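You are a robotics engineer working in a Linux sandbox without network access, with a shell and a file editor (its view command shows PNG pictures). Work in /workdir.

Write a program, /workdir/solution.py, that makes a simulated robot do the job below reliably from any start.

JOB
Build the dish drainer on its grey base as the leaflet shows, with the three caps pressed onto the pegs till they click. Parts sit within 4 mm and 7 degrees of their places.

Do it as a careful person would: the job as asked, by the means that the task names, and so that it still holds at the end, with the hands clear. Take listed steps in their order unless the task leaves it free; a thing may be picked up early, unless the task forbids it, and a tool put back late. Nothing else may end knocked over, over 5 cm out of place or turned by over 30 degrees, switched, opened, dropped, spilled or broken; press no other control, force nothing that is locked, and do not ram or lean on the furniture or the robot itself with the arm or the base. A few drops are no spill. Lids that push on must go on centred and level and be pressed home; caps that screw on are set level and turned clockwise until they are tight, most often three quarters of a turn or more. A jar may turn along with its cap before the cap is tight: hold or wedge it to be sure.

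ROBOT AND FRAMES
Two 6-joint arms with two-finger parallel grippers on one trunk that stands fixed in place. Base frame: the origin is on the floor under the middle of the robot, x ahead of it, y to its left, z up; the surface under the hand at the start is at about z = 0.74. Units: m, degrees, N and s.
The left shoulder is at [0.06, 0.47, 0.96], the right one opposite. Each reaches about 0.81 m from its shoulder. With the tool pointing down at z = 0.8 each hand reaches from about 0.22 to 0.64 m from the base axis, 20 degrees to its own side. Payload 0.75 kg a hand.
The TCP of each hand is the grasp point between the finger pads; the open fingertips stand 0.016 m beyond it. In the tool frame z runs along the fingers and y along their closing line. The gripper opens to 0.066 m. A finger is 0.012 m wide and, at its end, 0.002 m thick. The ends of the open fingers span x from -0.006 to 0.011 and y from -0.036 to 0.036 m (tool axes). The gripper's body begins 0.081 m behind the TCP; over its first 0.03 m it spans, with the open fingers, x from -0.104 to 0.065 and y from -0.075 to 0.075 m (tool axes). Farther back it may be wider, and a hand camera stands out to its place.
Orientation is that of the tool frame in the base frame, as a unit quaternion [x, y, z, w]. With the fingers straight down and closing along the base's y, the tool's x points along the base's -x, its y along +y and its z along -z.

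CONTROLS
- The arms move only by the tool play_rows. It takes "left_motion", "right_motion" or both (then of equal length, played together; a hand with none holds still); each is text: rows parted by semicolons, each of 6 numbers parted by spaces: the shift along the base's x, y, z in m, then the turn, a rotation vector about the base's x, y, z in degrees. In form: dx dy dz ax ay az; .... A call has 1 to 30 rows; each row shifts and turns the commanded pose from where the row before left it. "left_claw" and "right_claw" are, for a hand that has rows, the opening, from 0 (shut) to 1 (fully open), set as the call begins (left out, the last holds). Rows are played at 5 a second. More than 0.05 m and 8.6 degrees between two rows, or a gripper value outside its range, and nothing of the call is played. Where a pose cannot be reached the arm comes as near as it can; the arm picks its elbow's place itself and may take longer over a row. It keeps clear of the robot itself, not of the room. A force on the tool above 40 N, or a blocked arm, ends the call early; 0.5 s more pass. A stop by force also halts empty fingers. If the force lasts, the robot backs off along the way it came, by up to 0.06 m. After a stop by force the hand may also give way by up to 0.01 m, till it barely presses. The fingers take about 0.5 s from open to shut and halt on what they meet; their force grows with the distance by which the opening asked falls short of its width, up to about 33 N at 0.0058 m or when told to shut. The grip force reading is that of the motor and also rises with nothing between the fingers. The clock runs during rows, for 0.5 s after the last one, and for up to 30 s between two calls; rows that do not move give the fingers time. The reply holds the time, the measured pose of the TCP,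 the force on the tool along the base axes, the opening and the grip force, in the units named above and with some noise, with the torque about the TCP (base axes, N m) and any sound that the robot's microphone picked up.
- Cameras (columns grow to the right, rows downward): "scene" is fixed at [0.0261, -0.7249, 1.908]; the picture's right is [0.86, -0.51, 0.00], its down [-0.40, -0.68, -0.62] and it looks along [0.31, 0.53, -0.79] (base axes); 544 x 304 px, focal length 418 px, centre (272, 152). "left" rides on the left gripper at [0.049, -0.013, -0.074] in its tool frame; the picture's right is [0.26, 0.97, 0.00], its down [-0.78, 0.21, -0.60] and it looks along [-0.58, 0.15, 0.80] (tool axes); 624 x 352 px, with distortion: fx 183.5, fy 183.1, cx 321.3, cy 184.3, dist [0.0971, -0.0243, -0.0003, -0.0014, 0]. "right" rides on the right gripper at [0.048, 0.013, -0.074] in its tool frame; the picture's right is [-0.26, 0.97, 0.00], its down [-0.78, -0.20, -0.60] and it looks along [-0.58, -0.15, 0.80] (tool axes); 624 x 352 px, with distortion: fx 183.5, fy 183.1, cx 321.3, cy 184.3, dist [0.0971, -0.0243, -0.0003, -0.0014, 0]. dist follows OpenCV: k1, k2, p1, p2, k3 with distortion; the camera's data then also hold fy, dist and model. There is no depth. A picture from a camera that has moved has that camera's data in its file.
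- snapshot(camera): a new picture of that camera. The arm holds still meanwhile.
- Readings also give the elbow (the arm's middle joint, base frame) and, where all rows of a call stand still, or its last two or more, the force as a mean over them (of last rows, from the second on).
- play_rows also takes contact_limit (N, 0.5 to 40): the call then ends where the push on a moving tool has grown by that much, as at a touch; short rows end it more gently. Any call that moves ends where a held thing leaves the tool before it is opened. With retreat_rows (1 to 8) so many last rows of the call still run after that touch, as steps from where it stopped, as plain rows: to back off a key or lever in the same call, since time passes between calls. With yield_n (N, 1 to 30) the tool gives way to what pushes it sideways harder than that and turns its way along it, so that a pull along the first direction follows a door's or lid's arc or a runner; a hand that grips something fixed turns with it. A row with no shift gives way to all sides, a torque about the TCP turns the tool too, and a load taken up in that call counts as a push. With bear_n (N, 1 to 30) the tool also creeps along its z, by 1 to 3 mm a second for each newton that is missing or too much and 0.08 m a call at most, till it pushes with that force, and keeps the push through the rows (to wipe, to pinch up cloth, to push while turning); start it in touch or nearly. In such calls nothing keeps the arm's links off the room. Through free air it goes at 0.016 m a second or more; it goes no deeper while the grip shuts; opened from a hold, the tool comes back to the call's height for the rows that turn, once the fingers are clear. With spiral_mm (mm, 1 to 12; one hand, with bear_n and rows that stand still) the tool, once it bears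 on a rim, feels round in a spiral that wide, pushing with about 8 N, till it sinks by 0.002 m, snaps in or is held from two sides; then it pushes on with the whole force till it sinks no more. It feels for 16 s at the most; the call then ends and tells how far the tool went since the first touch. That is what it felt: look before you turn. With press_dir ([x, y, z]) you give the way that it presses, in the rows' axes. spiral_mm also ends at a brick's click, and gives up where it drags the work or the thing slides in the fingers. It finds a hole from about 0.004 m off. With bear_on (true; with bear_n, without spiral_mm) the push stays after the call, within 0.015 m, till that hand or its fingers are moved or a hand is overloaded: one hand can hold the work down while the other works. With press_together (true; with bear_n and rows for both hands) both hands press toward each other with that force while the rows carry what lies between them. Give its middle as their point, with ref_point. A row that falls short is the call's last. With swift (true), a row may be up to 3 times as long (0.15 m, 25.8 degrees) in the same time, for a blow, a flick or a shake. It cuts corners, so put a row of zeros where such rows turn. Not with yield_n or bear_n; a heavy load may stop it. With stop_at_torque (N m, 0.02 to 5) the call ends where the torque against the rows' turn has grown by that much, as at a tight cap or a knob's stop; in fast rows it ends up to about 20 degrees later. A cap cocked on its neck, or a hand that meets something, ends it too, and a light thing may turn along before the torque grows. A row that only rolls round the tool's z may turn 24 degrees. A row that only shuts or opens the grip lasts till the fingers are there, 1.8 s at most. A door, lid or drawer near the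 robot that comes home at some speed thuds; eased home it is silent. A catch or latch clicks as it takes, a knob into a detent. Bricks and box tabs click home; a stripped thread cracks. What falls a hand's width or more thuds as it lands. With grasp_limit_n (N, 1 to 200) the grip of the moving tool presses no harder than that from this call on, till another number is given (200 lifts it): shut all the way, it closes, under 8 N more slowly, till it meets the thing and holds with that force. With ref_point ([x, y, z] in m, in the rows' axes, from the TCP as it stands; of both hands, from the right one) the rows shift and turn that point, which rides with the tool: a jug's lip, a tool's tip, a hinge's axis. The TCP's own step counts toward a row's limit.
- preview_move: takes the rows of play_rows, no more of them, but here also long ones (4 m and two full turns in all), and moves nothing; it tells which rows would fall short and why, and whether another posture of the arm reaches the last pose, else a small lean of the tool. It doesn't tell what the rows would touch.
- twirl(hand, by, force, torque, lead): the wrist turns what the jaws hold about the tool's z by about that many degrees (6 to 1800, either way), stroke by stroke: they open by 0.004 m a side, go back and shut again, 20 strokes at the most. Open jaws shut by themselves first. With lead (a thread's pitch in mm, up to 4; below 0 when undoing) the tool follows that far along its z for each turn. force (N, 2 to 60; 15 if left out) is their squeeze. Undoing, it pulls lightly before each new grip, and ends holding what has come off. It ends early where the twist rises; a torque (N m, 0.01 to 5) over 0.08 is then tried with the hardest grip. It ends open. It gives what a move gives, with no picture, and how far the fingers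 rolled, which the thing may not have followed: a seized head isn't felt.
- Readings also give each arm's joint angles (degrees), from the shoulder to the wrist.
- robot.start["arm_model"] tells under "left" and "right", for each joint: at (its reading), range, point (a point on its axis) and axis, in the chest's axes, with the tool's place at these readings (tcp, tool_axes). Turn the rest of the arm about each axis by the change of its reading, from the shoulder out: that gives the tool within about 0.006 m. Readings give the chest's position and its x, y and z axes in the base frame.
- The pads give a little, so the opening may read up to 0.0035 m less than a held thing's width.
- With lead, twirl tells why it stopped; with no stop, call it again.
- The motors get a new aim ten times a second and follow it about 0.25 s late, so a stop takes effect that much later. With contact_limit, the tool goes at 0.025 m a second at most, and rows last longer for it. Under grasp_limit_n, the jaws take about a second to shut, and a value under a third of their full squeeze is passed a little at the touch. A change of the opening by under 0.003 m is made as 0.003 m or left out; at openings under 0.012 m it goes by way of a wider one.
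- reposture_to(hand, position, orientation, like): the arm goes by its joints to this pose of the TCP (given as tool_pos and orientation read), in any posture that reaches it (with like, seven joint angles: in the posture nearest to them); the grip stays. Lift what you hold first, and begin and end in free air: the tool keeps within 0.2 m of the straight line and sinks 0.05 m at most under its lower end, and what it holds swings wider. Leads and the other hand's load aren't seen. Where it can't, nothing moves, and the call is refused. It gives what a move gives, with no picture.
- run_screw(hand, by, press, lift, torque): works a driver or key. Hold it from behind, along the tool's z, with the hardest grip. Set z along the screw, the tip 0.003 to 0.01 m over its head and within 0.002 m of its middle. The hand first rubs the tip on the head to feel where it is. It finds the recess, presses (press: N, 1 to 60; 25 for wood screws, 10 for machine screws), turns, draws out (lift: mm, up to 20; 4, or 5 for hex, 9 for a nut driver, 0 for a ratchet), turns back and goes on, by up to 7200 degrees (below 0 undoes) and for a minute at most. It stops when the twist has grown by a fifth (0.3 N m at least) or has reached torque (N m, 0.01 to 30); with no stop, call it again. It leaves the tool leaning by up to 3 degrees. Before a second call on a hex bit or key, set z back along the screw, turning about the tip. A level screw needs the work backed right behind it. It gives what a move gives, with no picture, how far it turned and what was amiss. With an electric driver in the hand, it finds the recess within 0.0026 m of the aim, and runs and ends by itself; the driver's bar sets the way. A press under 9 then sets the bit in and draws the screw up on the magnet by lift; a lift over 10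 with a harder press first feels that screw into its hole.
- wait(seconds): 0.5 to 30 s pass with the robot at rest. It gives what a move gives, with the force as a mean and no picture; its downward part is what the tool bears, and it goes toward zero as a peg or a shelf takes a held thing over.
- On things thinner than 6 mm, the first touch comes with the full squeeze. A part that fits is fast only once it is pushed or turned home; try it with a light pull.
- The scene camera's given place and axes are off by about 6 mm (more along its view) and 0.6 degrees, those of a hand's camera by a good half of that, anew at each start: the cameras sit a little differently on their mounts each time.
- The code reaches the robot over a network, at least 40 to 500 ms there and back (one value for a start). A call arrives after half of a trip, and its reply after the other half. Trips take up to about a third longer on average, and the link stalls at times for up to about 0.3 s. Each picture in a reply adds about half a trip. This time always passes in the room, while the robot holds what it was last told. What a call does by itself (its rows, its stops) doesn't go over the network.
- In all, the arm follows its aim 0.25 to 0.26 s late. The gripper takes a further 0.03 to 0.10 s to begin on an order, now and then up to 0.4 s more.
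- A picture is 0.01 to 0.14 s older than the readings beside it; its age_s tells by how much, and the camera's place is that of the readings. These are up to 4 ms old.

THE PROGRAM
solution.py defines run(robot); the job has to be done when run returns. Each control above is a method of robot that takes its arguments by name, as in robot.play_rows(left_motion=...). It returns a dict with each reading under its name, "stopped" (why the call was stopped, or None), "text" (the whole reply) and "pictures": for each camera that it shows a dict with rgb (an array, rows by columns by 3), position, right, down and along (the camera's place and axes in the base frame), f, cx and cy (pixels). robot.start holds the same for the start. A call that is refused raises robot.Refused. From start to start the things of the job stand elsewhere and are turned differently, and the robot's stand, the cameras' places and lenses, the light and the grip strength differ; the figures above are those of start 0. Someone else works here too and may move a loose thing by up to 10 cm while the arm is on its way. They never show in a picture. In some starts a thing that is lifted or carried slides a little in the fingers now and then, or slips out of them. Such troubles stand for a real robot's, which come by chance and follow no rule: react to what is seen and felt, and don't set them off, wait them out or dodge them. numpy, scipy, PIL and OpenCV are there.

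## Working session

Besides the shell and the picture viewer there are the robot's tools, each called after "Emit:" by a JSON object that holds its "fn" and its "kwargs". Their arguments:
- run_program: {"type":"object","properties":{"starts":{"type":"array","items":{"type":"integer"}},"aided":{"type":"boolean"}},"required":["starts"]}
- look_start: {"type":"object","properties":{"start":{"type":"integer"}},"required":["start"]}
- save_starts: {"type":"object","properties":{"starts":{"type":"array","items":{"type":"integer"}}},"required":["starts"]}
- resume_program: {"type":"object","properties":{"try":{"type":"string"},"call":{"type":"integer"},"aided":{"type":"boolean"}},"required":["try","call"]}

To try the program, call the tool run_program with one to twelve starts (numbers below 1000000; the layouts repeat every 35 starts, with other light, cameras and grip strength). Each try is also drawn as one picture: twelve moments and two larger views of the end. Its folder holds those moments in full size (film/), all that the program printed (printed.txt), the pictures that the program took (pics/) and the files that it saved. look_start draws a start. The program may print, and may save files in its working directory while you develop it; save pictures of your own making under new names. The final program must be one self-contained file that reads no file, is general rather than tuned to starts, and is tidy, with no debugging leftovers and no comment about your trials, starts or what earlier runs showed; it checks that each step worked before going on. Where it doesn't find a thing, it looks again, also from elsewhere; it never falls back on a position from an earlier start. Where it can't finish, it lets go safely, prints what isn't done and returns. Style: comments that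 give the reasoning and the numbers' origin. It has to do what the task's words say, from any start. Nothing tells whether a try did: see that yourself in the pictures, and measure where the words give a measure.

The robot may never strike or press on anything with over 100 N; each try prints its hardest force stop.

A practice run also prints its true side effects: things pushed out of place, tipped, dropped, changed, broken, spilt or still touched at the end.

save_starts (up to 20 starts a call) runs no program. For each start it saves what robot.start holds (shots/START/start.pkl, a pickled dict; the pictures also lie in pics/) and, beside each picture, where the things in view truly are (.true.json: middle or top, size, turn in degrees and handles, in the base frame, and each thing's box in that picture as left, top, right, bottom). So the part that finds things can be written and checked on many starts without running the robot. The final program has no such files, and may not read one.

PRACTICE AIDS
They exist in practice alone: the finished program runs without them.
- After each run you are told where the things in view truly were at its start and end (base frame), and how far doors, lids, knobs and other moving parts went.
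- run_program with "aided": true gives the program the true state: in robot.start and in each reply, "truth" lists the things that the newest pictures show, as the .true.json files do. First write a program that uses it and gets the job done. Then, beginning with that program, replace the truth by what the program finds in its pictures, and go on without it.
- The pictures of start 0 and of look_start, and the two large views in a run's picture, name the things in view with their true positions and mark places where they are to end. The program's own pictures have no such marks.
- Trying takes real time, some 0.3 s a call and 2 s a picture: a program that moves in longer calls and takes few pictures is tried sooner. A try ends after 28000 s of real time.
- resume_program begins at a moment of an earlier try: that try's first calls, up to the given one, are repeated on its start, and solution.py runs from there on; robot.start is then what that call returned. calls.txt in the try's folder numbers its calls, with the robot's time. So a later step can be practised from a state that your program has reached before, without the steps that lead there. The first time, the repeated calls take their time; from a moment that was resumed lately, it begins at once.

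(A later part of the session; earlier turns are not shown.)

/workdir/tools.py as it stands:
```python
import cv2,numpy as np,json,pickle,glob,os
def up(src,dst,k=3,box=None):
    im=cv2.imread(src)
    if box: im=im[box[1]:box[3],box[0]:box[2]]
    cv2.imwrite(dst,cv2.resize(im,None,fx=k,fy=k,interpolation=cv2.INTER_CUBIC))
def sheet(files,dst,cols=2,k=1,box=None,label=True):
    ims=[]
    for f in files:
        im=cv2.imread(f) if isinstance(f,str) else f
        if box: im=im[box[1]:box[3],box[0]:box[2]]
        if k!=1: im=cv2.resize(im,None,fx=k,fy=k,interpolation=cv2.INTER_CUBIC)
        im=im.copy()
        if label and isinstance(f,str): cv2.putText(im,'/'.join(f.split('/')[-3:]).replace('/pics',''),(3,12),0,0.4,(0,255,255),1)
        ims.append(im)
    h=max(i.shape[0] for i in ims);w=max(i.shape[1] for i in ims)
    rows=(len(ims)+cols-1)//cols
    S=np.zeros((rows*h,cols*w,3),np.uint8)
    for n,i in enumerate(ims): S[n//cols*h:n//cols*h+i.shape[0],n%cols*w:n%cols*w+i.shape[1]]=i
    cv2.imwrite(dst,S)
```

View /workdir/tmp/a.png

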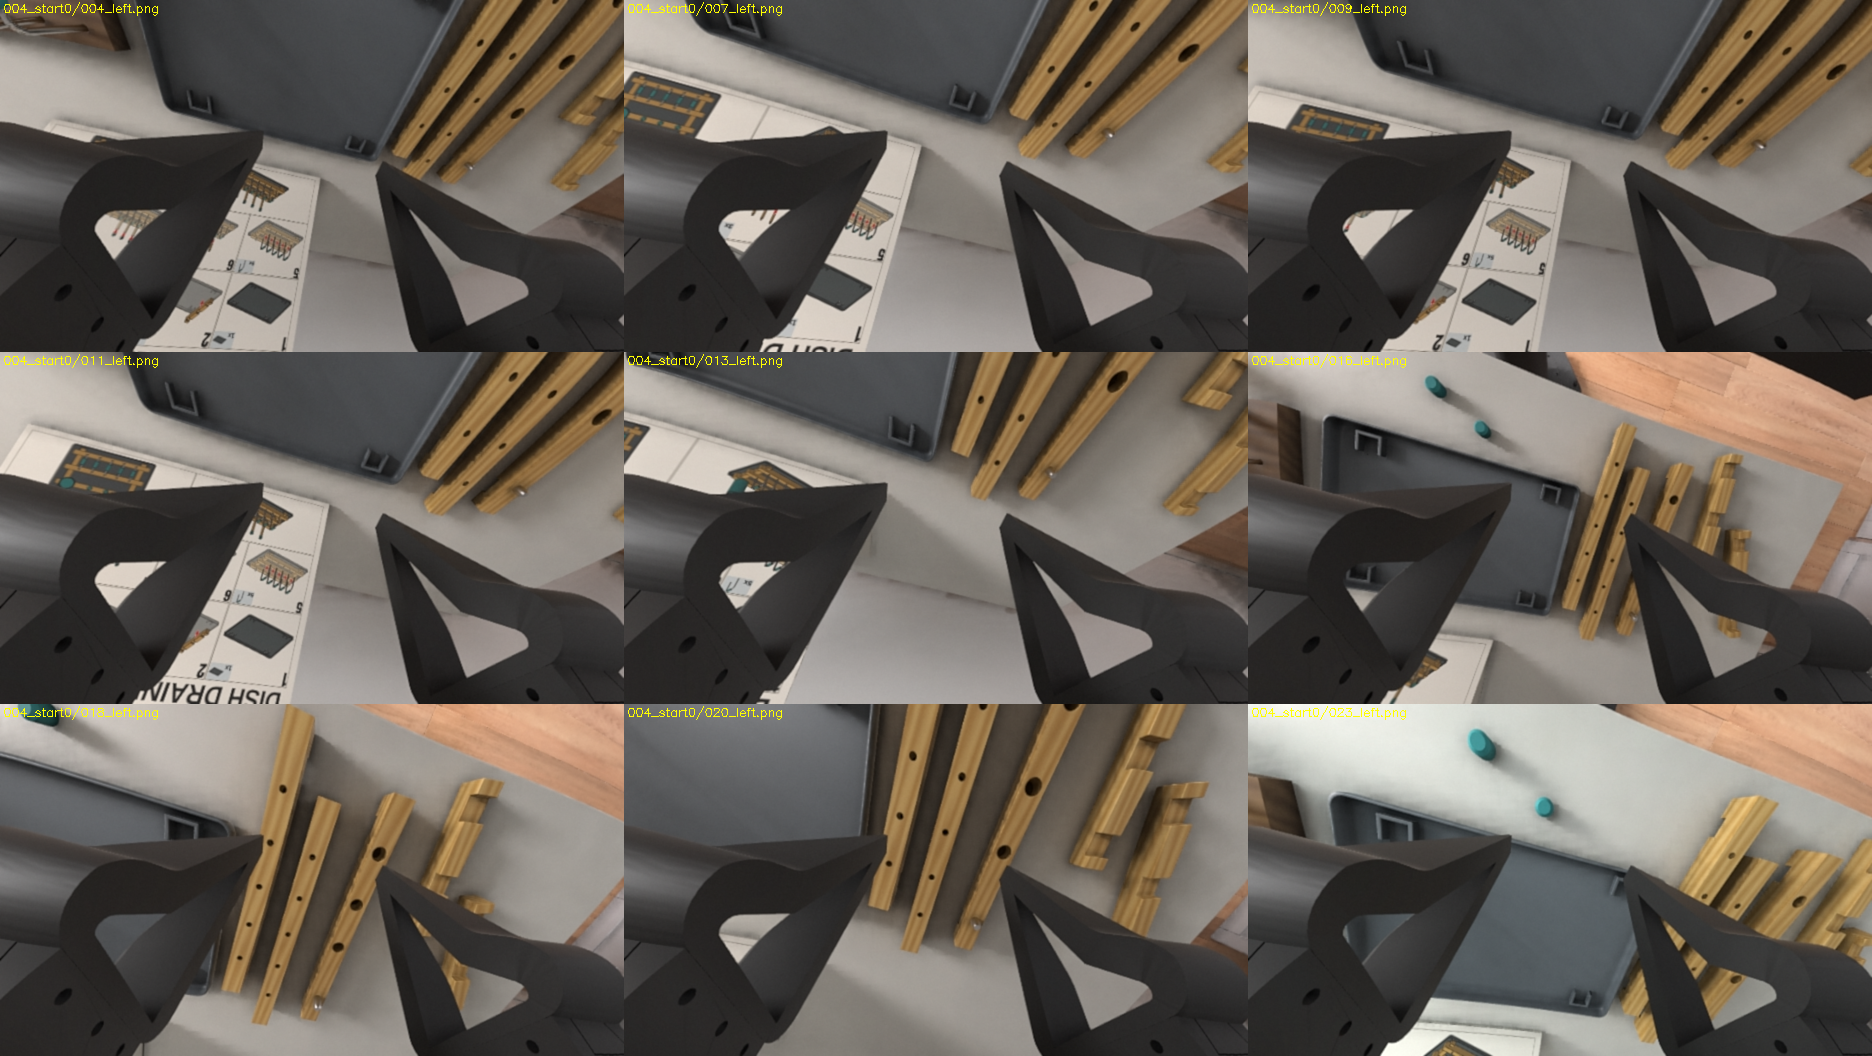

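View /workdir/tmp/c.png

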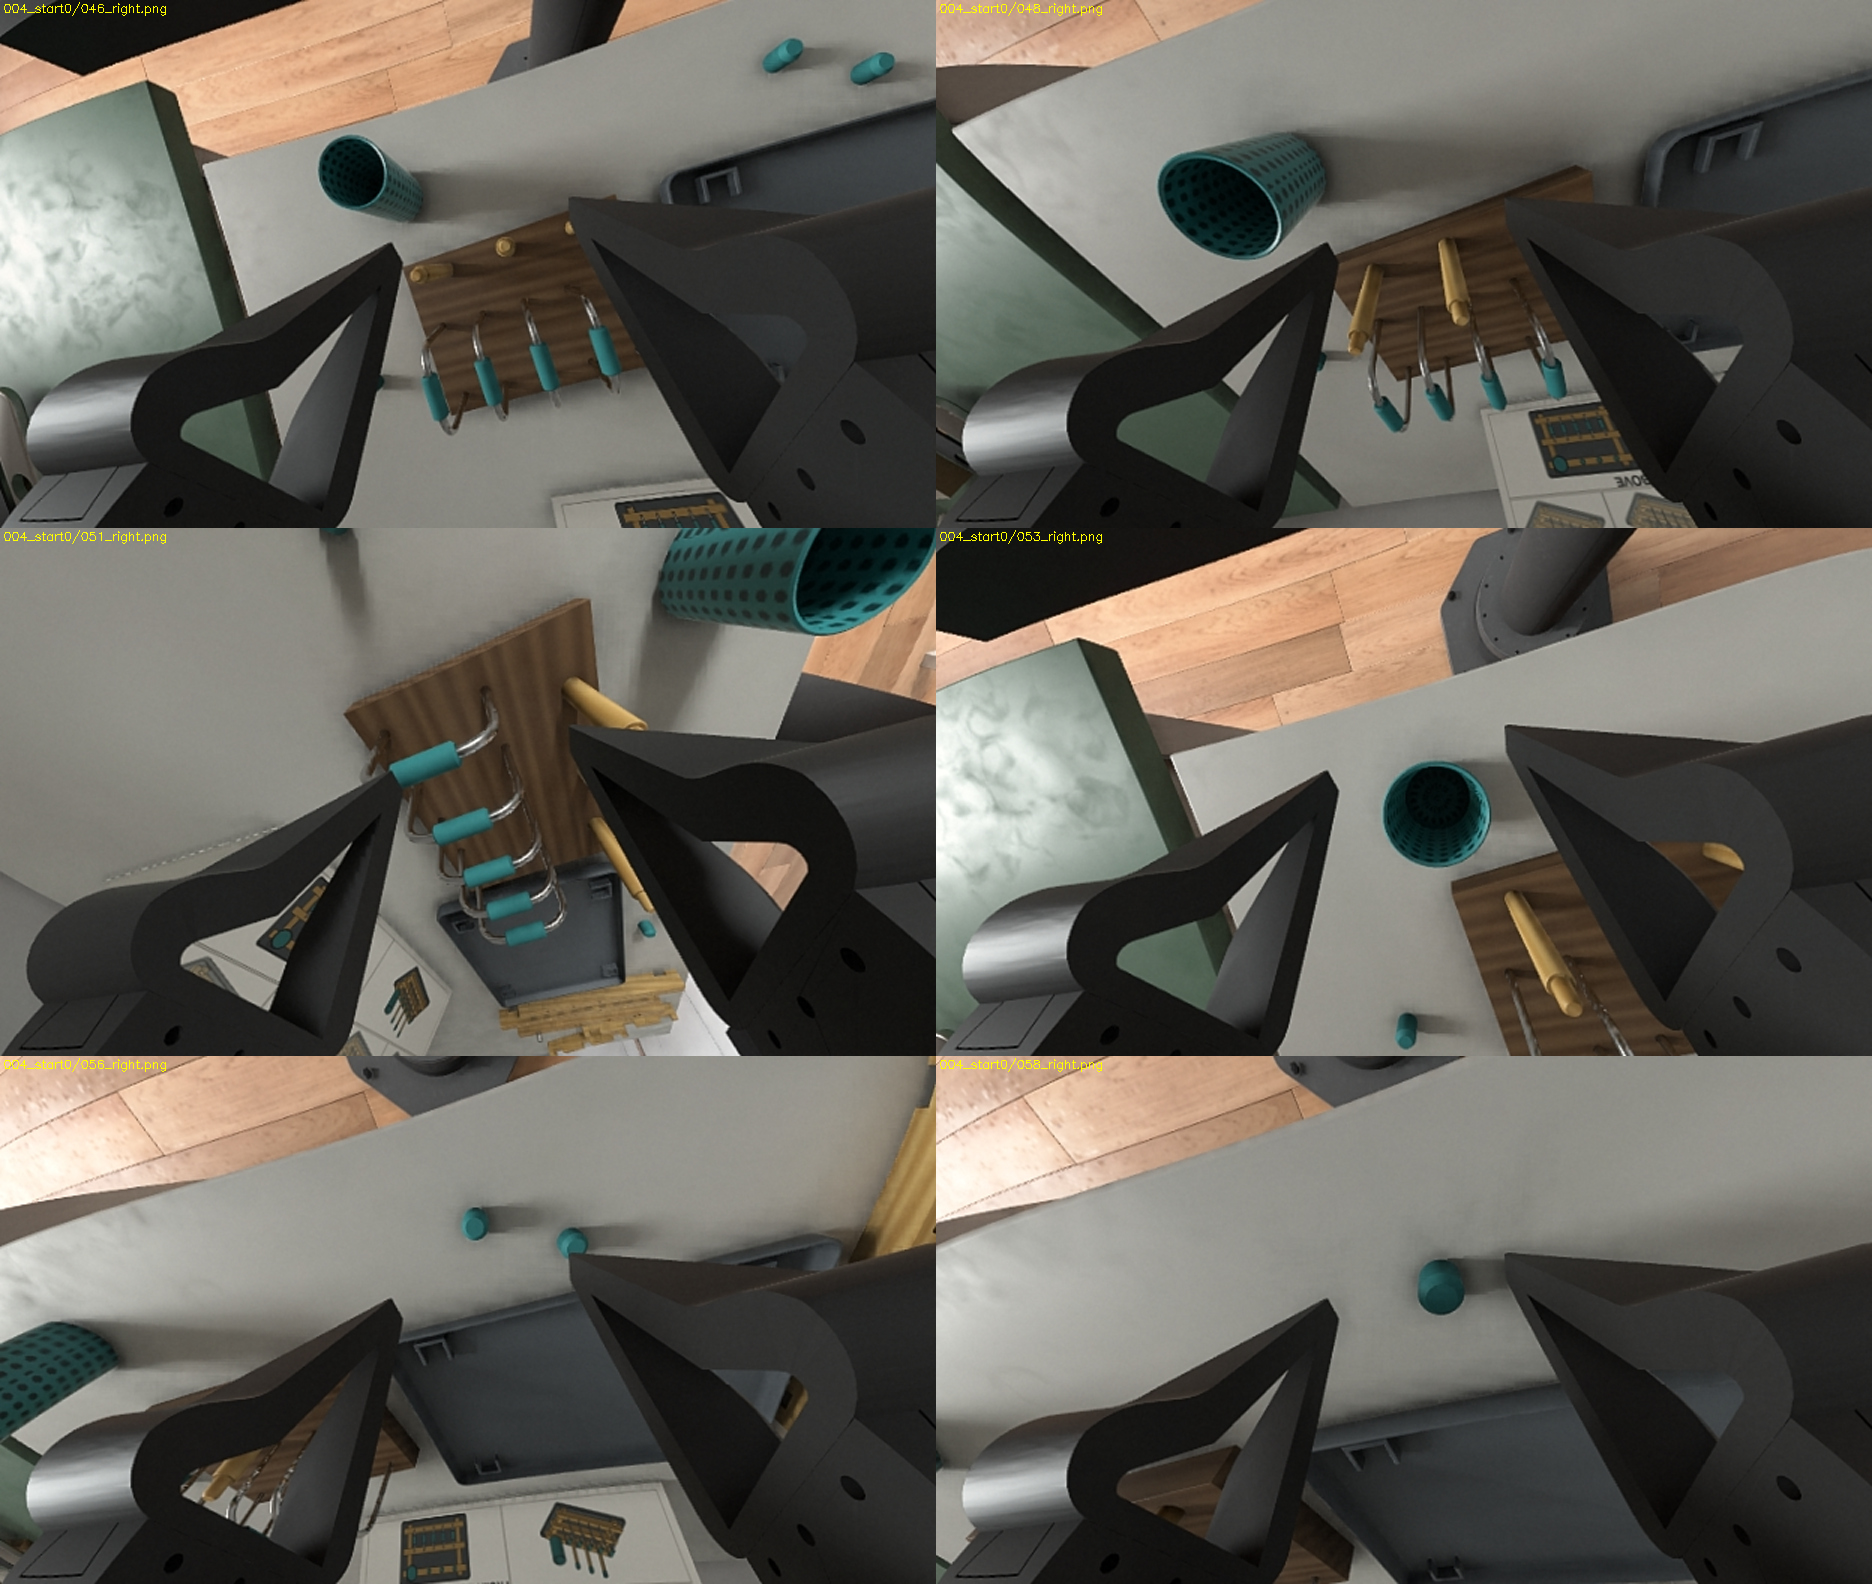

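```bash
cd /workdir; cat > tmp/reach.py <<'E'
import json,pickle,numpy as np
L=np.array([.06,.47]);R=np.array([.06,-.47])
for s in range(35):
    T={}
    for c in ('scene','left','right'):
        for t in json.load(open(f'shots/{s}/pics/000_{c}.true.json'))['things']:
            T[(t['name'],tuple(t['centre']))]=t
    g=lambda n:[t for k,t in T.items() if k[0]==n]
    b=g('drainer base')[0]; c=np.array(b['centre'][:2]); a=np.radians(b['yaw']); u=np.array([np.cos(a),np.sin(a)]); v=np.array([-u[1],u[0]])
    d=lambda S,P:'%3d-%3d'%(1000*min(np.linalg.norm(p-S) for p in P),1000*max(np.linalg.norm(p-S) for p in P))
    P=[c+u*i for i in(-.1,.1)]
    xy=lambda n:[np.array(t['centre'][:2]) for t in g(n)]
    print('%2d'%s,'tray',(c*1000).round(),'%4d'%b['yaw'],'L',d(L,P),'R',d(R,P),'| wood L',d(L,xy('hoop rail')+xy('peg rail')+xy('notched bearer')),'| hoops R',d(R,xy('plate hoop')),'L',d(L,xy('plate hoop')),'pegs R',d(R,xy('glass peg')),'cup',d(R,xy('cutlery cup')))
E
python3 tmp/reach.py; python3 - <<'E'
import pickle,numpy as np
for s in (0,1,6):
    st=pickle.load(open(f'/workdir/shots/{s}/start.pkl','rb'))
    for h in('left','right'):
        m=st['arm_model'][h];P=np.array(m['point'])
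        print(h,m['at'],np.linalg.norm(P[3]-P[1]),np.linalg.norm(P[5]-P[3]),np.linalg.norm(P[5]-m['tcp']),np.degrees(np.arctan2(np.linalg.norm((P[3]-P[1])[:2]),(P[3]-P[1])[2])),np.degrees(np.arctan2(np.linalg.norm((P[5]-P[3])[:2]),(P[5]-P[3])[2])))
        p=st['pictures'][h]
        from scipy.spatial.transform import Rotation as Rot
        R=np.array(m['tool_axes']).T; t=np.array(m['tcp'])+st['chest position']
        print('  cam',(R.T@(p['position']-t)).round(4),(R.T@p['right']).round(4),(R.T@p['along']).round(4),p['f'],p['fy'],p['cx'],p['cy'],p['dist'])
E
```

```text
 0 tray [516.  93.]  -89 L 532-661 R 651-803 | wood L 330-458 | hoops R 507-573 L 758-912 pegs R 423-484 cup 327-327
 1 tray [542.  83.]  180 L 543-698 R 672-802 | wood L 502-538 | hoops R 527-569 L 843-998 pegs R 437-476 cup 504-504
 2 tray [395.  -8.]  -93 L 508-665 R 489-656 | wood L 369-495 | hoops R 442-491 L 837-992 pegs R 353-398 cup 344-344
 3 tray [364. -19.]  -93 L 497-660 R 461-631 | wood L 374-473 | hoops R 494-541 L 867-1017 pegs R 405-447 cup 431-431
 4 tray [459.  38.]  -92 L 521-662 R 568-729 | wood L 314-409 | hoops R 485-525 L 842-998 pegs R 395-432 cup 337-337
 5 tray [516. -60.]  -93 L 630-774 R 547-687 | wood L 469-536 | hoops R 521-548 L 906-1059 pegs R 428-452 cup 415-415
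 6 tray [524.  45.]  -88 L 563-702 R 625-768 | wood L 442-519 | hoops R 598-606 L 851-1017 pegs R 505-510 cup 362-362
 7 tray [564. -13.]  -92 L 635-768 R 614-753 | wood L 442-609 | hoops R 556-616 L 954-1080 pegs R 470-524 cup 512-512
 8 tray [450. 106.]  176 L 460-614 R 651-750 | wood L 332-478 | hoops R 473-553 L 763-911 pegs R 394-466 cup 407-407
 9 tray [428.   0.]  -90 L 521-678 R 521-678 | wood L 350-452 | hoops R 485-507 L 817-984 pegs R 393-412 cup 308-308
10 tray [567.  44.]  -89 L 601-731 R 655-795 | wood L 466-524 | hoops R 590-631 L 919-1061 pegs R 500-536 cup 400-400
11 tray [411.  72.]  177 L 466-604 R 602-700 | wood L 386-462 | hoops R 507-583 L 799-941 pegs R 427-496 cup 330-330
12 tray [389. -59.]  -87 L 537-712 R 456-604 | wood L 292-475 | hoops R 491-514 L 895-1053 pegs R 398-418 cup 315-315
13 tray [403. -21.]  -97 L 528-676 R 481-653 | wood L 279-439 | hoops R 362-433 L 826-977 pegs R 278-346 cup 238-238
14 tray [422.  58.]  166 L 469-633 R 612-681 | wood L 409-470 | hoops R 488-549 L 762-920 pegs R 403-458 cup 390-390
15 tray [504. 138.]  -86 L 494-624 R 679-831 | wood L 418-477 | hoops R 577-656 L 762-902 pegs R 499-567 cup 505-505
16 tray [436. -20.]  -92 L 544-697 R 511-668 | wood L 359-437 | hoops R 494-525 L 850-1010 pegs R 401-430 cup 348-348
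17 tray [396. 100.]    8 L 451-562 R 604-728 | wood L 257-478 | hoops R 437-558 L 725-854 pegs R 381-485 cup 238-238
18 tray [550.  14.]   -6 L 592-751 R 630-756 | wood L 403-497 | hoops R 601-613 L 874-1035 pegs R 509-518 cup 428-428
19 tray [570. -20.]  -93 L 646-776 R 614-753 | wood L 448-599 | hoops R 532-597 L 909-1039 pegs R 449-506 cup 398-398
20 tray [433.  54.]  -87 L 484-639 R 568-724 | wood L 321-420 | hoops R 460-556 L 815-944 pegs R 389-474 cup 298-298
21 tray [508.  -9.]   91 L 585-733 R 576-716 | wood L 356-510 | hoops R 544-584 L 902-1049 pegs R 454-489 cup 321-321
22 tray [412. -81.]  -89 L 571-740 R 456-601 | wood L 280-491 | hoops R 488-524 L 942-1086 pegs R 397-429 cup 324-324
23 tray [623.  98.]  -90 L 625-734 R 732-873 | wood L 501-578 | hoops R 609-682 L 824-957 pegs R 529-592 cup 452-452
24 tray [539. -64.]  -88 L 643-796 R 571-694 | wood L 426-589 | hoops R 515-601 L 995-1094 pegs R 440-515 cup 356-356
25 tray [559. 135.]  -86 L 545-667 R 715-859 | wood L 427-566 | hoops R 594-671 L 787-923 pegs R 516-582 cup 405-405
26 tray [417.  69.]   -4 L 470-612 R 603-701 | wood L 378-477 | hoops R 476-565 L 752-896 pegs R 402-479 cup 326-326
27 tray [444. 142.]  -88 L 443-577 R 642-807 | wood L 356-435 | hoops R 453-562 L 700-842 pegs R 389-484 cup 307-307
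28 tray [414.  -9.]   -6 L 533-667 R 535-639 | wood L 266-488 | hoops R 477-560 L 856-987 pegs R 400-473 cup 272-272
29 tray [429.  61.]   89 L 482-627 R 566-731 | wood L 310-394 | hoops R 481-557 L 804-948 pegs R 401-468 cup 294-294
30 tray [543. 126.]  -84 L 532-663 R 700-840 | wood L 432-590 | hoops R 618-693 L 828-958 pegs R 538-603 cup 386-386
31 tray [528. -16.]   89 L 608-748 R 585-726 | wood L 417-608 | hoops R 552-593 L 903-1048 pegs R 462-499 cup 523-523
32 tray [372. 120.]   -4 L 403-544 R 633-713 | wood L 244-448 | hoops R 444-504 L 630-805 pegs R 357-413 cup 510-510
33 tray [597.  39.]  -92 L 633-752 R 672-814 | wood L 416-622 | hoops R 571-616 L 849-999 pegs R 482-522 cup 689-689
34 tray [436.  53.]   84 L 500-632 R 559-732 | wood L 301-405 | hoops R 443-513 L 840-983 pegs R 360-424 cup 346-346
left [42.8, 16.53, 0.0, 81.98, 0.13, 82.68, 42.53] 0.3058019784108664 0.30001201642600916 0.1997429097615232 27.762459854595676 98.51069795163465
  cam [ 0.0486 -0.0128 -0.074 ] [0.2561 0.9666 0.    ] [-0.5773  0.153   0.802 ] 183.5 183.1 321.3 184.3 [ 0.0971 -0.0243 -0.0003 -0.0014  0.    ]
right [60.5, 15.83, 0.0, 70.34, 0.08, 95.06, 60.14] 0.3058745167548287 0.2999783492187394 0.1997456883139158 27.056138464656723 86.1771699697906
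  cam [ 0.0476  0.0131 -0.0746] [-2.558e-01  9.667e-01 -3.000e-04] [-0.5777 -0.1526  0.8018] 183.5 183.1 321.3 184.3 [ 0.0971 -0.0243 -0.0003 -0.0014  0.    ]
left [53.41, 24.1, 0.0, 68.34, -0.01, 88.88, 53.12] 0.3058159740759138 0.3000566946428625 0.1997511952404791 35.32849297220041 92.44489992680838
  cam [ 0.0485 -0.0128 -0.0737] [ 0.2567  0.9664 -0.0017] [-0.5765  0.1546  0.8023] 183.5 183.1 321.3 184.3 [ 0.0971 -0.0243 -0.0003 -0.0014  0.    ]
right [42.89, 16.57, 0.0, 80.43, 0.04, 84.3, 42.64] 0.3058970741932652 0.29999593330576996 0.19974979349175812 27.79627776002349 97.00763782108815
  cam [ 0.0482  0.0119 -0.0745] [-0.2549  0.967  -0.0017] [-0.5765 -0.1506  0.803 ] 183.5 183.1 321.3 184.3 [ 0.0971 -0.0243 -0.0003 -0.0014  0.    ]
left [61.05, 20.91, 0.0, 63.78, 0.08, 96.49, 60.64] 0.305889195624821 0.2998846111423525 0.19973998097526693 32.14418940224976 84.68091106404289
  cam [ 0.0486 -0.0129 -0.0736] [0.2552 0.9669 0.    ] [-0.5761  0.152   0.8031] 183.5 183.1 321.3 184.3 [ 0.0971 -0.0243 -0.0003 -0.0014  0.    ]
right [-50.62, 3.83, 0.0, 103.1, -0.08, 74.69, -50.49] 0.30589423008615246 0.2999906831886617 0.19977842726380643 15.051395381476791 106.93833953050056
  cam [ 0.0484  0.0129 -0.0743] [-2.565e-01  9.665e-01  7.000e-04] [-0.5761 -0.1534  0.8029] 183.5 183.1 321.3 184.3 [ 0.0971 -0.0243 -0.0003 -0.0014  0.    ]
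```

```bash
cd /workdir; python3 - <<'E'
import pickle,numpy as np
L=pickle.load(open('runs/004_start0/log.pkl','rb'))
for i in (2,6,8):
    print([l for l in L[i][1]['text'].split('\n') if not l.startswith(('right_','chest'))]); print([k for k in L[i][1] if not k.startswith(('left_','right_'))])
print(L[3][1]['truth'])
p=pickle.load(open('shots/0/start.pkl','rb'))['pictures']['scene']
def bp(u,v,z):
    d=p['along']+p['right']*(u-p['cx'])/p['f']+p['down']*(v-p['cy'])/p['f']
    return p['position']+d*(z-p['position'][2])/d[2]
for u,v in((302,108),(374,186),(148,69),(289,20),(497,221),(288,304),(415,163)): print(u,v,bp(u,v,.74).round(3))
for z in(.9,.95,1.0): print(bp(341,40,z).round(3),bp(429,115,z).round(3))
E
```

```text
['t: 4.5', 'left_tool_pos: [0.5376, 0.1296, 0.98]', 'left_orientation: [0.001, 0.998, -0.003, 0.067]', 'left_contact_force: [-6.6, 5.3, -0.7]', 'left_torque: [-0.09, 0.02, 0.02]', 'left_finger_gap: 0.066', 'left_grasp_force: 0.0', 'left_joint angles: [37.0, 54.6, 0.0, 17.4, -4.5, 101.6, 35.7]', 'left_elbow: [0.283, 0.302, 1.0851]', 'left hand out of reach, approached as far as the arm can: row 5 (row 5: the arm is stretched; short by 0.01 m and 0.0 degrees)', "left joints allow a turn about the tool's z of: [210.0, -140.0]"]
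['stopped', 'text', 't', 'left hand out of reach, approached as far as the arm can', "left joints allow a turn about the tool's z of", 'chest position', 'chest axes', 'truth', 'pictures']
['t: 7.1', 'left_tool_pos: [0.576, 0.1412, 0.9467]', 'left_orientation: [0.006, 0.994, 0.001, 0.106]', 'left_contact_force: [-7.5, 5.8, -0.4]', 'left_torque: [-0.04, -0.01, -0.09]', 'left_finger_gap: 0.066', 'left_grasp_force: 0.1', 'left_joint angles: [34.8, 58.0, 0.0, 17.9, -7.0, 94.1, 32.9]', 'left_elbow: [0.295, 0.3069, 1.069]', 'left hand out of reach, approached as far as the arm can: row 2 (row 2: the arm is stretched; short by 0.015 m and 0.0 degrees)', "left joints allow a turn about the tool's z of: [200.0, -140.0]"]
['stopped', 'text', 't', 'left hand out of reach, approached as far as the arm can', "left joints allow a turn about the tool's z of", 'chest position', 'chest axes', 'truth', 'pictures']
['t: 8.0', 'left_tool_pos: [0.5771, 0.1394, 0.9473]', 'left_orientation: [0.005, 0.994, -0.002, 0.108]', 'left_contact_force: [0.3, 0.3, 2.1]', 'left_torque: [0.17, 0.04, -0.04]', 'left_finger_gap: 0.066', 'left_grasp_force: 0.1', 'left_joint angles: [34.8, 60.2, 0.0, 13.3, -6.8, 96.1, 32.9]', 'left_elbow: [0.298, 0.305, 1.057]', 'left hand out of reach, approached as far as the arm can: row 1 (row 1: the arm is stretched; short by 0.034 m and 4.0 degrees)', "left joints allow a turn about the tool's z of: [200.0, -140.0]"]
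['stopped', 'text', 't', 'left hand out of reach, approached as far as the arm can', "left joints allow a turn about the tool's z of", 'chest position', 'chest axes', 'truth', 'pictures']
[{'name': 'drainer base', 'centre': [0.516, 0.093, 0.75], 'size': [0.33, 0.23, 0.02], 'yaw': -89.0, 'tilt': 0, 'foot_top_z': [0.74, 0.76]}, {'name': 'notched bearer', 'centre': [0.489, 0.57, 0.753], 'size': [0.02, 0.2, 0.026], 'yaw': -70.0, 'tilt': 0, 'foot_top_z': [0.74, 0.766]}, {'name': 'notched bearer', 'centre': [0.39, 0.482, 0.753], 'size': [0.02, 0.2, 0.026], 'yaw': -82.0, 'tilt': 0, 'foot_top_z': [0.74, 0.766]}, {'name': 'hoop rail', 'centre': [0.45, 0.293, 0.754], 'size': [0.3, 0.022, 0.028], 'yaw': -1.0, 'tilt': 0, 'foot_top_z': [0.74, 0.768]}, {'name': 'hoop rail', 'centre': [0.498, 0.336, 0.754], 'size': [0.3, 0.022, 0.028], 'yaw': 0.0, 'tilt': 0, 'foot_top_z': [0.74, 0.768]}, {'name': 'peg rail', 'centre': [0.475, 0.4, 0.761], 'size': [0.3, 0.022, 0.043], 'yaw': 0.0, 'tilt': 0, 'foot_top_z': [0.74, 0.783]}, {'name': 'plate hoop', 'centre': [0.523, -0.131, 0.794], 'size': [0.013, 0.084, 0.098], 'yaw': -85.0, 'tilt': 0, 'foot_top_z': [0.745, 0.843]}, {'name': 'plate hoop', 'centre': [0.527, -0.175, 0.794], 'size': [0.013, 0.084, 0.098], 'yaw': -85.0, 'tilt': 0, 'foot_top_z': [0.745, 0.843]}, {'name': 'plate hoop', 'centre': [0.532, -0.219, 0.794], 'size': [0.013, 0.084, 0.098], 'yaw': -85.0, 'tilt': 0, 'foot_top_z': [0.745, 0.843]}, {'name': 'plate hoop', 'centre': [0.536, -0.262, 0.794], 'size': [0.013, 0.084, 0.098], 'yaw': -85.0, 'tilt': 0, 'foot_top_z': [0.745, 0.843]}, {'name': 'plate hoop', 'centre': [0.54, -0.306, 0.794], 'size': [0.013, 0.084, 0.098], 'yaw': -85.0, 'tilt': 0, 'foot_top_z': [0.745, 0.843]}, {'name': 'glass peg', 'centre': [0.433, -0.161, 0.8], 'size':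 [0.014, 0.014, 0.11], 'yaw': -85.0, 'tilt': 0, 'foot_top_z': [0.745, 0.855]}, {'name': 'glass peg', 'centre': [0.439, -0.227, 0.8], 'size': [0.014, 0.014, 0.11], 'yaw': -85.0, 'tilt': 0, 'foot_top_z': [0.745, 0.855]}, {'name': 'glass peg', 'centre': [0.445, -0.293, 0.8], 'size': [0.014, 0.014, 0.11], 'yaw': -85.0, 'tilt': 0, 'foot_top_z': [0.745, 0.855]}, {'name': 'cutlery cup', 'centre': [0.356, -0.331, 0.785], 'size': [0.055, 0.055, 0.089], 'yaw': -171.0, 'tilt': 0, 'foot_top_z': [0.74, 0.829]}, {'name': 'peg cap', 'centre': [0.333, 0.034, 0.749], 'size': [0.018, 0.018, 0.018], 'yaw': -47.0, 'tilt': 0, 'foot_top_z': [0.74, 0.758]}]
302 108 [0.703 0.198 0.74 ]
374 186 [ 0.713 -0.228  0.74 ]
148 69 [0.267 0.72  0.74 ]
289 20 [0.966 0.716 0.74 ]
497 221 [ 0.964 -0.528  0.74 ]
288 304 [ 0.259 -0.415  0.74 ]
415 163 [ 0.898 -0.225  0.74 ]
[0.942 0.304 0.9  ] [ 0.955 -0.168  0.9  ]
[0.897 0.253 0.95 ] [ 0.909 -0.195  0.95 ]
[0.851 0.202 1.   ] [ 0.863 -0.223  1.   ]
```

```bash
cd /workdir; cat > explib.py <<'E'
import numpy as np, pickle, time
from scipy.spatial.transform import Rotation as Rot
DOWN=np.array([[-1.,0,0],[0,1,0],[0,0,-1]])
SH={'left':np.array([.06,.47,.96]),'right':np.array([.06,-.47,.96])}
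CAM={'left':np.array([.0486,-.0128,-.074]),'right':np.array([.048,.0128,-.074])}
def Rz(d): return Rot.from_euler('z',d,degrees=True).as_matrix()
def Ry(d): return Rot.from_euler('y',d,degrees=True).as_matrix()
def Rx(d): return Rot.from_euler('x',d,degrees=True).as_matrix()
def ori(yaw,tilt=0): return Rz(yaw)@Ry(-tilt)@DOWN
def reach(h,p,R): return np.linalg.norm(np.array(p)-R[:,2]*.2-SH[h])
def lookat(h,target,dist,yaw,tilt):
    R=ori(yaw,tilt); d=np.array([-.3,.15 if h=='left' else -.15,.94]); d/=np.linalg.norm(d)
    return np.array(target)-R@(CAM[h]+d*dist),R
class X:
    def __init__(s,robot):
        s.r=robot; s.last=robot.start; s.log=[]
        s.cmd={h:s.pose(h) for h in('left','right')}
    def pose(s,h):
        return np.array(s.last[h+'_tool_pos']),Rot.from_quat(s.last[h+'_orientation']).as_matrix()
    def rec(s,tag,r):
        s.log.append((tag,{k:v for k,v in r.items()},{h:(s.cmd[h][0].copy(),s.cmd[h][1].copy()) for h in s.cmd}))
    def go(s,h,p,R=None,step=0.04,still=1,claw=None,quiet=False,**kw):
        p0,R0=s.cmd[h]; p=np.array(p,float); R=R0 if R is None else R
        if reach(h,p,R)>.598: print('SKIP unreachable',h,p,reach(h,p,R)); return
        rv=Rot.from_matrix(R@R0.T).as_rotvec(degrees=True)
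        n=int(max(1,np.ceil(np.linalg.norm(p-p0)/step),np.ceil(np.linalg.norm(rv)/8)))
        rows=[np.r_[(p-p0)/n,rv/n]]*n+[np.zeros(6)]*still
        if claw is not None: kw[h+'_claw']=claw
        bad=False
        for i in range(0,len(rows),30):
            r=s.r.play_rows(**{h+'_motion':';'.join(' '.join('%.6f'%v for v in x) for x in rows[i:i+30])},**kw)
            s.last=r
            bad=r['stopped'] or 'out of reach' in r['text']
            if bad: break
        s.cmd[h]=(p,R); s.rec('go',r)
        q,Q=s.pose(h)
        extra=[l for l in r['text'].split('\n') if not l.startswith(('left_','right_','chest','t:')) and 'joints allow' not in l]
        if not quiet: print('go',h,p.round(4),'err mm',((q-p)*1000).round(1),'deg',Rot.from_matrix(Q@R.T).as_rotvec(degrees=True).round(1),'F',r[h+'_contact_force'],'gap',r[h+'_finger_gap'],r[h+'_grasp_force'],'t',r['t'],extra or '')
        if bad: s.cmd[h]=(q,Q)
        return r
    def rel(s,h,d,**kw): return s.go(h,s.cmd[h][0]+np.array(d),**kw)
    def grip(s,h,c,still=3,**kw): return s.go(h,s.cmd[h][0],claw=c,still=still,**kw)
    def snap(s,c):
        r=s.r.snapshot(camera=c); s.rec('snap',r); print('snap',c,len(s.log)); return r
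    def look(s,h,target,dist,yaw,tilt):
        if s.go(h,*lookat(h,target,dist,yaw,tilt)): s.snap(h)
    def save(s):
        pickle.dump(s.log,open('log.pkl','wb'))
E
cat explib.py > solution.py; cat >> solution.py <<'E'
def run(robot):
    x=X(robot)
    x.go('right',[0.3,-0.45,1.0],DOWN)
    lf=lambda u,v: np.array([.708+.195*v,.198-.426*u,.74+.21*v])
    for u,v in ((.15,.75),(.4,.75),(.15,.45),(.4,.45),(.25,.15),(.6,.75),(.6,.45)):
        x.look('left',lf(u,v),.15 if u<.5 else .2,-25,55)
    x.go('left',[0.35,0.35,1.0],DOWN)
    for u,v in ((.85,.75),(.85,.45),(.8,.17),(.62,.45)):
        x.look('right',lf(u,v),.15 if u>.7 else .2,25,55)
    x.go('right',[0.35,-0.4,1.0],DOWN)
    # tray pockets
    x.look('left',[.42,.22,.745],.14,0,-10)
    x.look('left',[.42,.22,.745],.16,-90,10)
    x.look('left',[.60,.22,.745],.16,-20,15)
    x.look('left',[.51,.09,.745],.30,-30,-5)
    # drag test
    x.go('left',[.40,.16,.82],ori(-89),claw=.5)
    x.go('left',[.40,.16,.767],step=.02)
    x.snap('left')
    x.grip('left',0); x.snap('left')
    for i in range(3):
        r=x.rel('left',[.02,0,0],step=.01); x.snap('scene')
    x.grip('left',.5); x.rel('left',[0,0,.1]); x.snap('left')
    x.go('left',[0.35,0.35,1.0],DOWN,claw=1)
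    # holder push
    x.go('right',[.52,-.39,.9],ori(0),claw=0)
    x.go('right',[.56,-.39,.77],ori(0)); x.snap('right')
    x.go('right',[.38,-.39,.9],ori(0))
    x.go('right',[.385,-.2,.92],ori(0))
    x.go('right',[.385,-.2,.77],ori(0))
    for i in range(4):
        r=x.rel('right',[.025,0,0],step=.01); x.snap('scene')
    x.rel('right',[-.02,0,0.15]); x.snap('right')
    x.save()
E
```

```text
(no output)
```

Emit:
{"fn": "run_program", "kwargs": {"starts": [0], "aided": true}}

```text
start 0: the program ran to its end; ended at 62 s after 50 calls; force stops 0; side effects: none; picture: runs/005_start0/film.png
truly, at the start (base frame, m): drainer base middle [0.516, 0.093, 0.75], turned -89.0 degrees; notched bearer middle [0.489, 0.57, 0.753], turned -70.0 degrees; notched bearer middle [0.39, 0.482, 0.753], turned -82.0 degrees; hoop rail middle [0.45, 0.293, 0.754], turned -1.0 degrees; hoop rail middle [0.498, 0.336, 0.754], turned 0.0 degrees; peg rail middle [0.475, 0.4, 0.761], turned 0.0 degrees; plate hoop middle [0.523, -0.131, 0.794], turned -85.0 degrees; plate hoop middle [0.527, -0.175, 0.794], turned -85.0 degrees; plate hoop middle [0.532, -0.219, 0.794], turned -85.0 degrees; plate hoop middle [0.536, -0.262, 0.794], turned -85.0 degrees; plate hoop middle [0.54, -0.306, 0.794], turned -85.0 degrees; glass peg middle [0.433, -0.161, 0.8], turned -85.0 degrees; glass peg middle [0.439, -0.227, 0.8], turned -85.0 degrees; glass peg middle [0.445, -0.293, 0.8], turned -85.0 degrees; cutlery cup middle [0.356, -0.331, 0.785], turned -171.0 degrees; peg cap middle [0.333, 0.034, 0.749], turned -47.0 degrees
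truly, at the end (base frame, m): drainer base middle [0.563, 0.084, 0.75], turned -88.0 degrees; notched bearer middle [0.489, 0.57, 0.753], turned -70.0 degrees; notched bearer middle [0.39, 0.482, 0.753], turned -82.0 degrees; hoop rail middle [0.45, 0.293, 0.754], turned -1.0 degrees; hoop rail middle [0.498, 0.336, 0.754], turned 0.0 degrees; peg rail middle [0.475, 0.4, 0.761], turned 0.0 degrees; plate hoop middle [0.588, -0.127, 0.794], turned -83.0 degrees; plate hoop middle [0.593, -0.17, 0.794], turned -83.0 degrees; plate hoop middle [0.598, -0.214, 0.794], turned -83.0 degrees; plate hoop middle [0.603, -0.258, 0.794], turned -83.0 degrees; plate hoop middle [0.609, -0.302, 0.794], turned -83.0 degrees; glass peg middle [0.498, -0.16, 0.8], turned -83.0 degrees; glass peg middle [0.506, -0.225, 0.8], turned -82.0 degrees; glass peg middle [0.514, -0.291, 0.8], turned -84.0 degrees; cutlery cup middle [0.356, -0.331, 0.785], turned -171.0 degrees; peg cap middle [0.333, 0.034, 0.749], turned -47.0 degrees
0.4  0.8 -0.9] F [-10.1, 4.4, 1.1] gap 0.066 0.1 t 28.5 
snap left 19
SKIP unreachable left [0.4737284  0.07365844 0.9563815 ] 0.621473130919353
go left [0.4  0.16 0.82] err mm [-0.9  3.4 -7.6] deg [0.5 2.1 0.5] F [7.5, -6.4, -4.2] gap 0.033 0.0 t 31.3 
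go left [0.4   0.16  0.767] err mm [0.  3.1 3.5] deg [-0.3  1.1  0.3] F [1.1, -0.2, 2.1] gap 0.033 0.2 t 32.6 
snap left 22
go left [0.4   0.16  0.767] err mm [-0.4  2.6  3.3] deg [-0.3  1.3 -0.7] F [1.2, 0.0, 4.0] gap 0.003 32.9 t 34.4 
snap left 24
go left [0.42  0.16  0.767] err mm [-13.2  -1.5   3.1] deg [ 0.1  2.6 -1.4] F [-14.1, 7.7, 9.3] gap 0.003 33.4 t 35.9 
snap scene 26
go left [0.44  0.16  0.767] err mm [-13.   -4.7   2.5] deg [-0.1  2.3 -1.5] F [-13.3, 5.5, 7.6] gap 0.003 33.2 t 37.4 
snap scene 28
go left [0.46  0.16  0.767] err mm [-12.9  -6.3   2.6] deg [-0.2  2.3 -1.5] F [-14.4, 6.6, 8.4] gap 0.003 33.0 t 38.9 
snap scene 30
go left [0.46  0.16  0.767] err mm [-4.7  3.4 -0.7] deg [-0.3  2.2 -0.2] F [-7.4, 5.6, 3.0] gap 0.033 0.0 t 40.6 
go left [0.46  0.16  0.867] err mm [ -5.1   4.  -14.8] deg [ 0.6  3.2 -0.3] F [0.4, -1.6, -4.3] gap 0.033 0.1 t 42.0 
snap left 33
go left [0.35 0.35 1.  ] err mm [ 1.1 -1.5 -0.4] deg [-0.3  0.2 -0.3] F [6.2, -2.6, 0.4] gap 0.066 0.0 t 45.4 
go right [ 0.52 -0.39  0.9 ] err mm [-6.  -0.6  0. ] deg [ 0.9  0.6 -0.1] F [-10.2, -1.5, -1.2] gap 0.0 25.5 t 47.1 
go right [ 0.56 -0.39  0.77] err mm [-8.7  0.5 -0.4] deg [0.8 0.9 0. ] F [-10.5, -0.5, 2.8] gap 0.0 25.7 t 48.7 
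snap right 37
go right [ 0.38 -0.39  0.9 ] err mm [ 0.8 -2.7  0.4] deg [0.9 0.5 0.1] F [8.2, 0.3, -1.3] gap 0.0 25.7 t 50.9 
go right [ 0.385 -0.2    0.92 ] err mm [-3.5 -3.8  2.4] deg [0.5 0.5 0.3] F [-5.9, -5.7, -1.2] gap 0.0 25.6 t 52.6 
go right [ 0.385 -0.2    0.77 ] err mm [ 0.1 -1.9  5.6] deg [ 0.9 -0.3 -0.1] F [1.1, -0.5, 3.3] gap 0.0 25.4 t 54.3 
go right [ 0.41 -0.2   0.77] err mm [-6.6 -3.4  1.9] deg [0.5 0.3 0.1] F [-6.5, -4.1, 2.4] gap 0.0 25.5 t 55.6 
snap scene 42
go right [ 0.435 -0.2    0.77 ] err mm [-10.1  -1.7   1.6] deg [0.3 0.7 0.1] F [-8.9, -5.2, 2.9] gap 0.0 25.5 t 57.2 
snap scene 44
go right [ 0.46 -0.2   0.77] err mm [-10.8  -0.8   1.5] deg [0.5 0.7 0.1] F [-9.3, -5.3, 2.7] gap 0.0 25.7 t 58.7 
snap scene 46
go right [ 0.485 -0.2    0.77 ] err mm [-9.3 -1.1  1.1] deg [0.5 0.8 0.1] F [-11.0, -5.2, 3.2] gap 0.0 25.7 t 60.2 
snap scene 48
go right [ 0.465 -0.2    0.92 ] err mm [ -4.9  -4.9 -10.5] deg [-0.2  1.7  0.1] F [1.1, -1.0, -4.7] gap 0.0 26.0 t 61.9 
snap right 50
```

```bash
cd /workdir; head -40 runs/005_start0/printed.txt | cut -c1-170; ls runs/005_start0/pics | grep png | tr '\n' ' '; python3 -c "
from tools import *
F=[f for f in sorted(glob.glob('runs/005_start0/pics/*.png')) if '000_' not in f and 'scene' not in f]
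sheet([cv2.imread(f)[::-1,::-1] for f in F[:6]],'tmp/a.png',2,1.5)
sheet(F[6:12],'tmp/b.png',2,1.5)
"
```

```text
go right [ 0.3  -0.45  1.  ] err mm [-1.   0.6  4.2] deg [0.7 0.3 0. ] F [5.9, 1.5, 2.1] gap 0.066 0.1 t 2.8 
SKIP unreachable left [0.80201189 0.14770771 0.93896464] 0.6519905838925092
SKIP unreachable left [0.80201189 0.04120771 0.93896464] 0.7002389545797418
go left [0.7435 0.1477 0.876 ] err mm [-2.6  1.1 -9. ] deg [-0.   1.2 -0.7] F [-12.7, 6.3, 2.1] gap 0.066 0.1 t 5.6 
snap left 3
SKIP unreachable left [0.74351189 0.04120771 0.87596464] 0.6453518668883473
go left [0.685  0.1051 0.813 ] err mm [ -2.5   6.7 -23.8] deg [ 0.8  1.9 -0.2] F [11.3, -8.7, -7.0] gap 0.066 0.1 t 7.1 
snap left 5
SKIP unreachable left [ 0.75606203 -0.03085703  0.95366415] 0.7056107684989182
SKIP unreachable left [ 0.69756203 -0.03085703  0.89066415] 0.6538768931761177
go left [0.35 0.35 1.  ] err mm [ 2.4 -2.8  1.5] deg [-0.3  0.3 -0.2] F [7.1, -2.4, 0.8] gap 0.066 0.1 t 10.4 
SKIP unreachable right [ 0.80169998 -0.17785316  0.93847315] 0.6405322721193146
go right [ 0.7432 -0.1779  0.8755] err mm [ -5.2  -6.8 -11.2] deg [0.1 1.8 0.5] F [-15.9, -5.4, 1.8] gap 0.066 0.1 t 14.0 
snap right 8
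go right [ 0.6886 -0.1566  0.8167] err mm [ -6.1  -4.2 -21.3] deg [-0.4  2.4  0.9] F [12.9, 7.4, -5.5] gap 0.066 0.1 t 15.5 
snap right 10
go right [ 0.6973 -0.093   0.8902] err mm [-4.7 -2.6 -9.2] deg [-0.3  1.2  1.1] F [-14.2, -10.3, 1.5] gap 0.066 0.0 t 17.0 
snap right 12
go right [ 0.35 -0.4   1.  ] err mm [ 0.7 -1.2  4. ] deg [ 0.9  0.5 -0.2] F [6.7, 1.4, 1.1] gap 0.066 0.0 t 20.3 
go left [0.4365 0.2118 0.8008] err mm [-2.4  4.1  2.3] deg [-0.   0.1 -0.2] F [-7.2, 5.2, 1.9] gap 0.066 0.1 t 22.5 
snap left 15
go left [0.4088 0.2328 0.8206] err mm [-2.8  0.9 -4. ] deg [0.3 2.4 0. ] F [6.5, -4.0, -4.2] gap 0.066 0.0 t 25.8 
snap left 17
go left [0.578  0.2161 0.8192] err mm [-4.6 -1.5 -2.1] deg [-0.4  0.8 -0.9] F [-10.1, 4.4, 1.1] gap 0.066 0.1 t 28.5 
snap left 19
SKIP unreachable left [0.4737284  0.07365844 0.9563815 ] 0.621473130919353
go left [0.4  0.16 0.82] err mm [-0.9  3.4 -7.6] deg [0.5 2.1 0.5] F [7.5, -6.4, -4.2] gap 0.033 0.0 t 31.3 
go left [0.4   0.16  0.767] err mm [0.  3.1 3.5] deg [-0.3  1.1  0.3] F [1.1, -0.2, 2.1] gap 0.033 0.2 t 32.6 
snap left 22
go left [0.4   0.16  0.767] err mm [-0.4  2.6  3.3] deg [-0.3  1.3 -0.7] F [1.2, 0.0, 4.0] gap 0.003 32.9 t 34.4 
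snap left 24
go left [0.42  0.16  0.767] err mm [-13.2  -1.5   3.1] deg [ 0.1  2.6 -1.4] F [-14.1, 7.7, 9.3] gap 0.003 33.4 t 35.9 
snap scene 26
go left [0.44  0.16  0.767] err mm [-13.   -4.7   2.5] deg [-0.1  2.3 -1.5] F [-13.3, 5.5, 7.6] gap 0.003 33.2 t 37.4 
snap scene 28
go left [0.46  0.16  0.767] err mm [-12.9  -6.3   2.6] deg [-0.2  2.3 -1.5] F [-14.4, 6.6, 8.4] gap 0.003 33.0 t 38.9 
snap scene 30
go left [0.46  0.16  0.767] err mm [-4.7  3.4 -0.7] deg [-0.3  2.2 -0.2] F [-7.4, 5.6, 3.0] gap 0.033 0.0 t 40.6 
go left [0.46  0.16  0.867] err mm [ -5.1   4.  -14.8] deg [ 0.6  3.2 -0.3] F [0.4, -1.6, -4.3] gap 0.033 0.1 t 42.0 
snap left 33
000_left.png 000_right.png 000_scene.png 004_left.png 006_left.png 010_right.png 012_right.png 014_right.png 018_left.png 021_left.png 023_left.png 027_left.png 029_left.png 031_scene.png 033_scene.png 035_scene.png 038_left.png 043_right.png 049_scene.png 051_scene.png 053_scene.png 055_scene.png 057_right.png 
```

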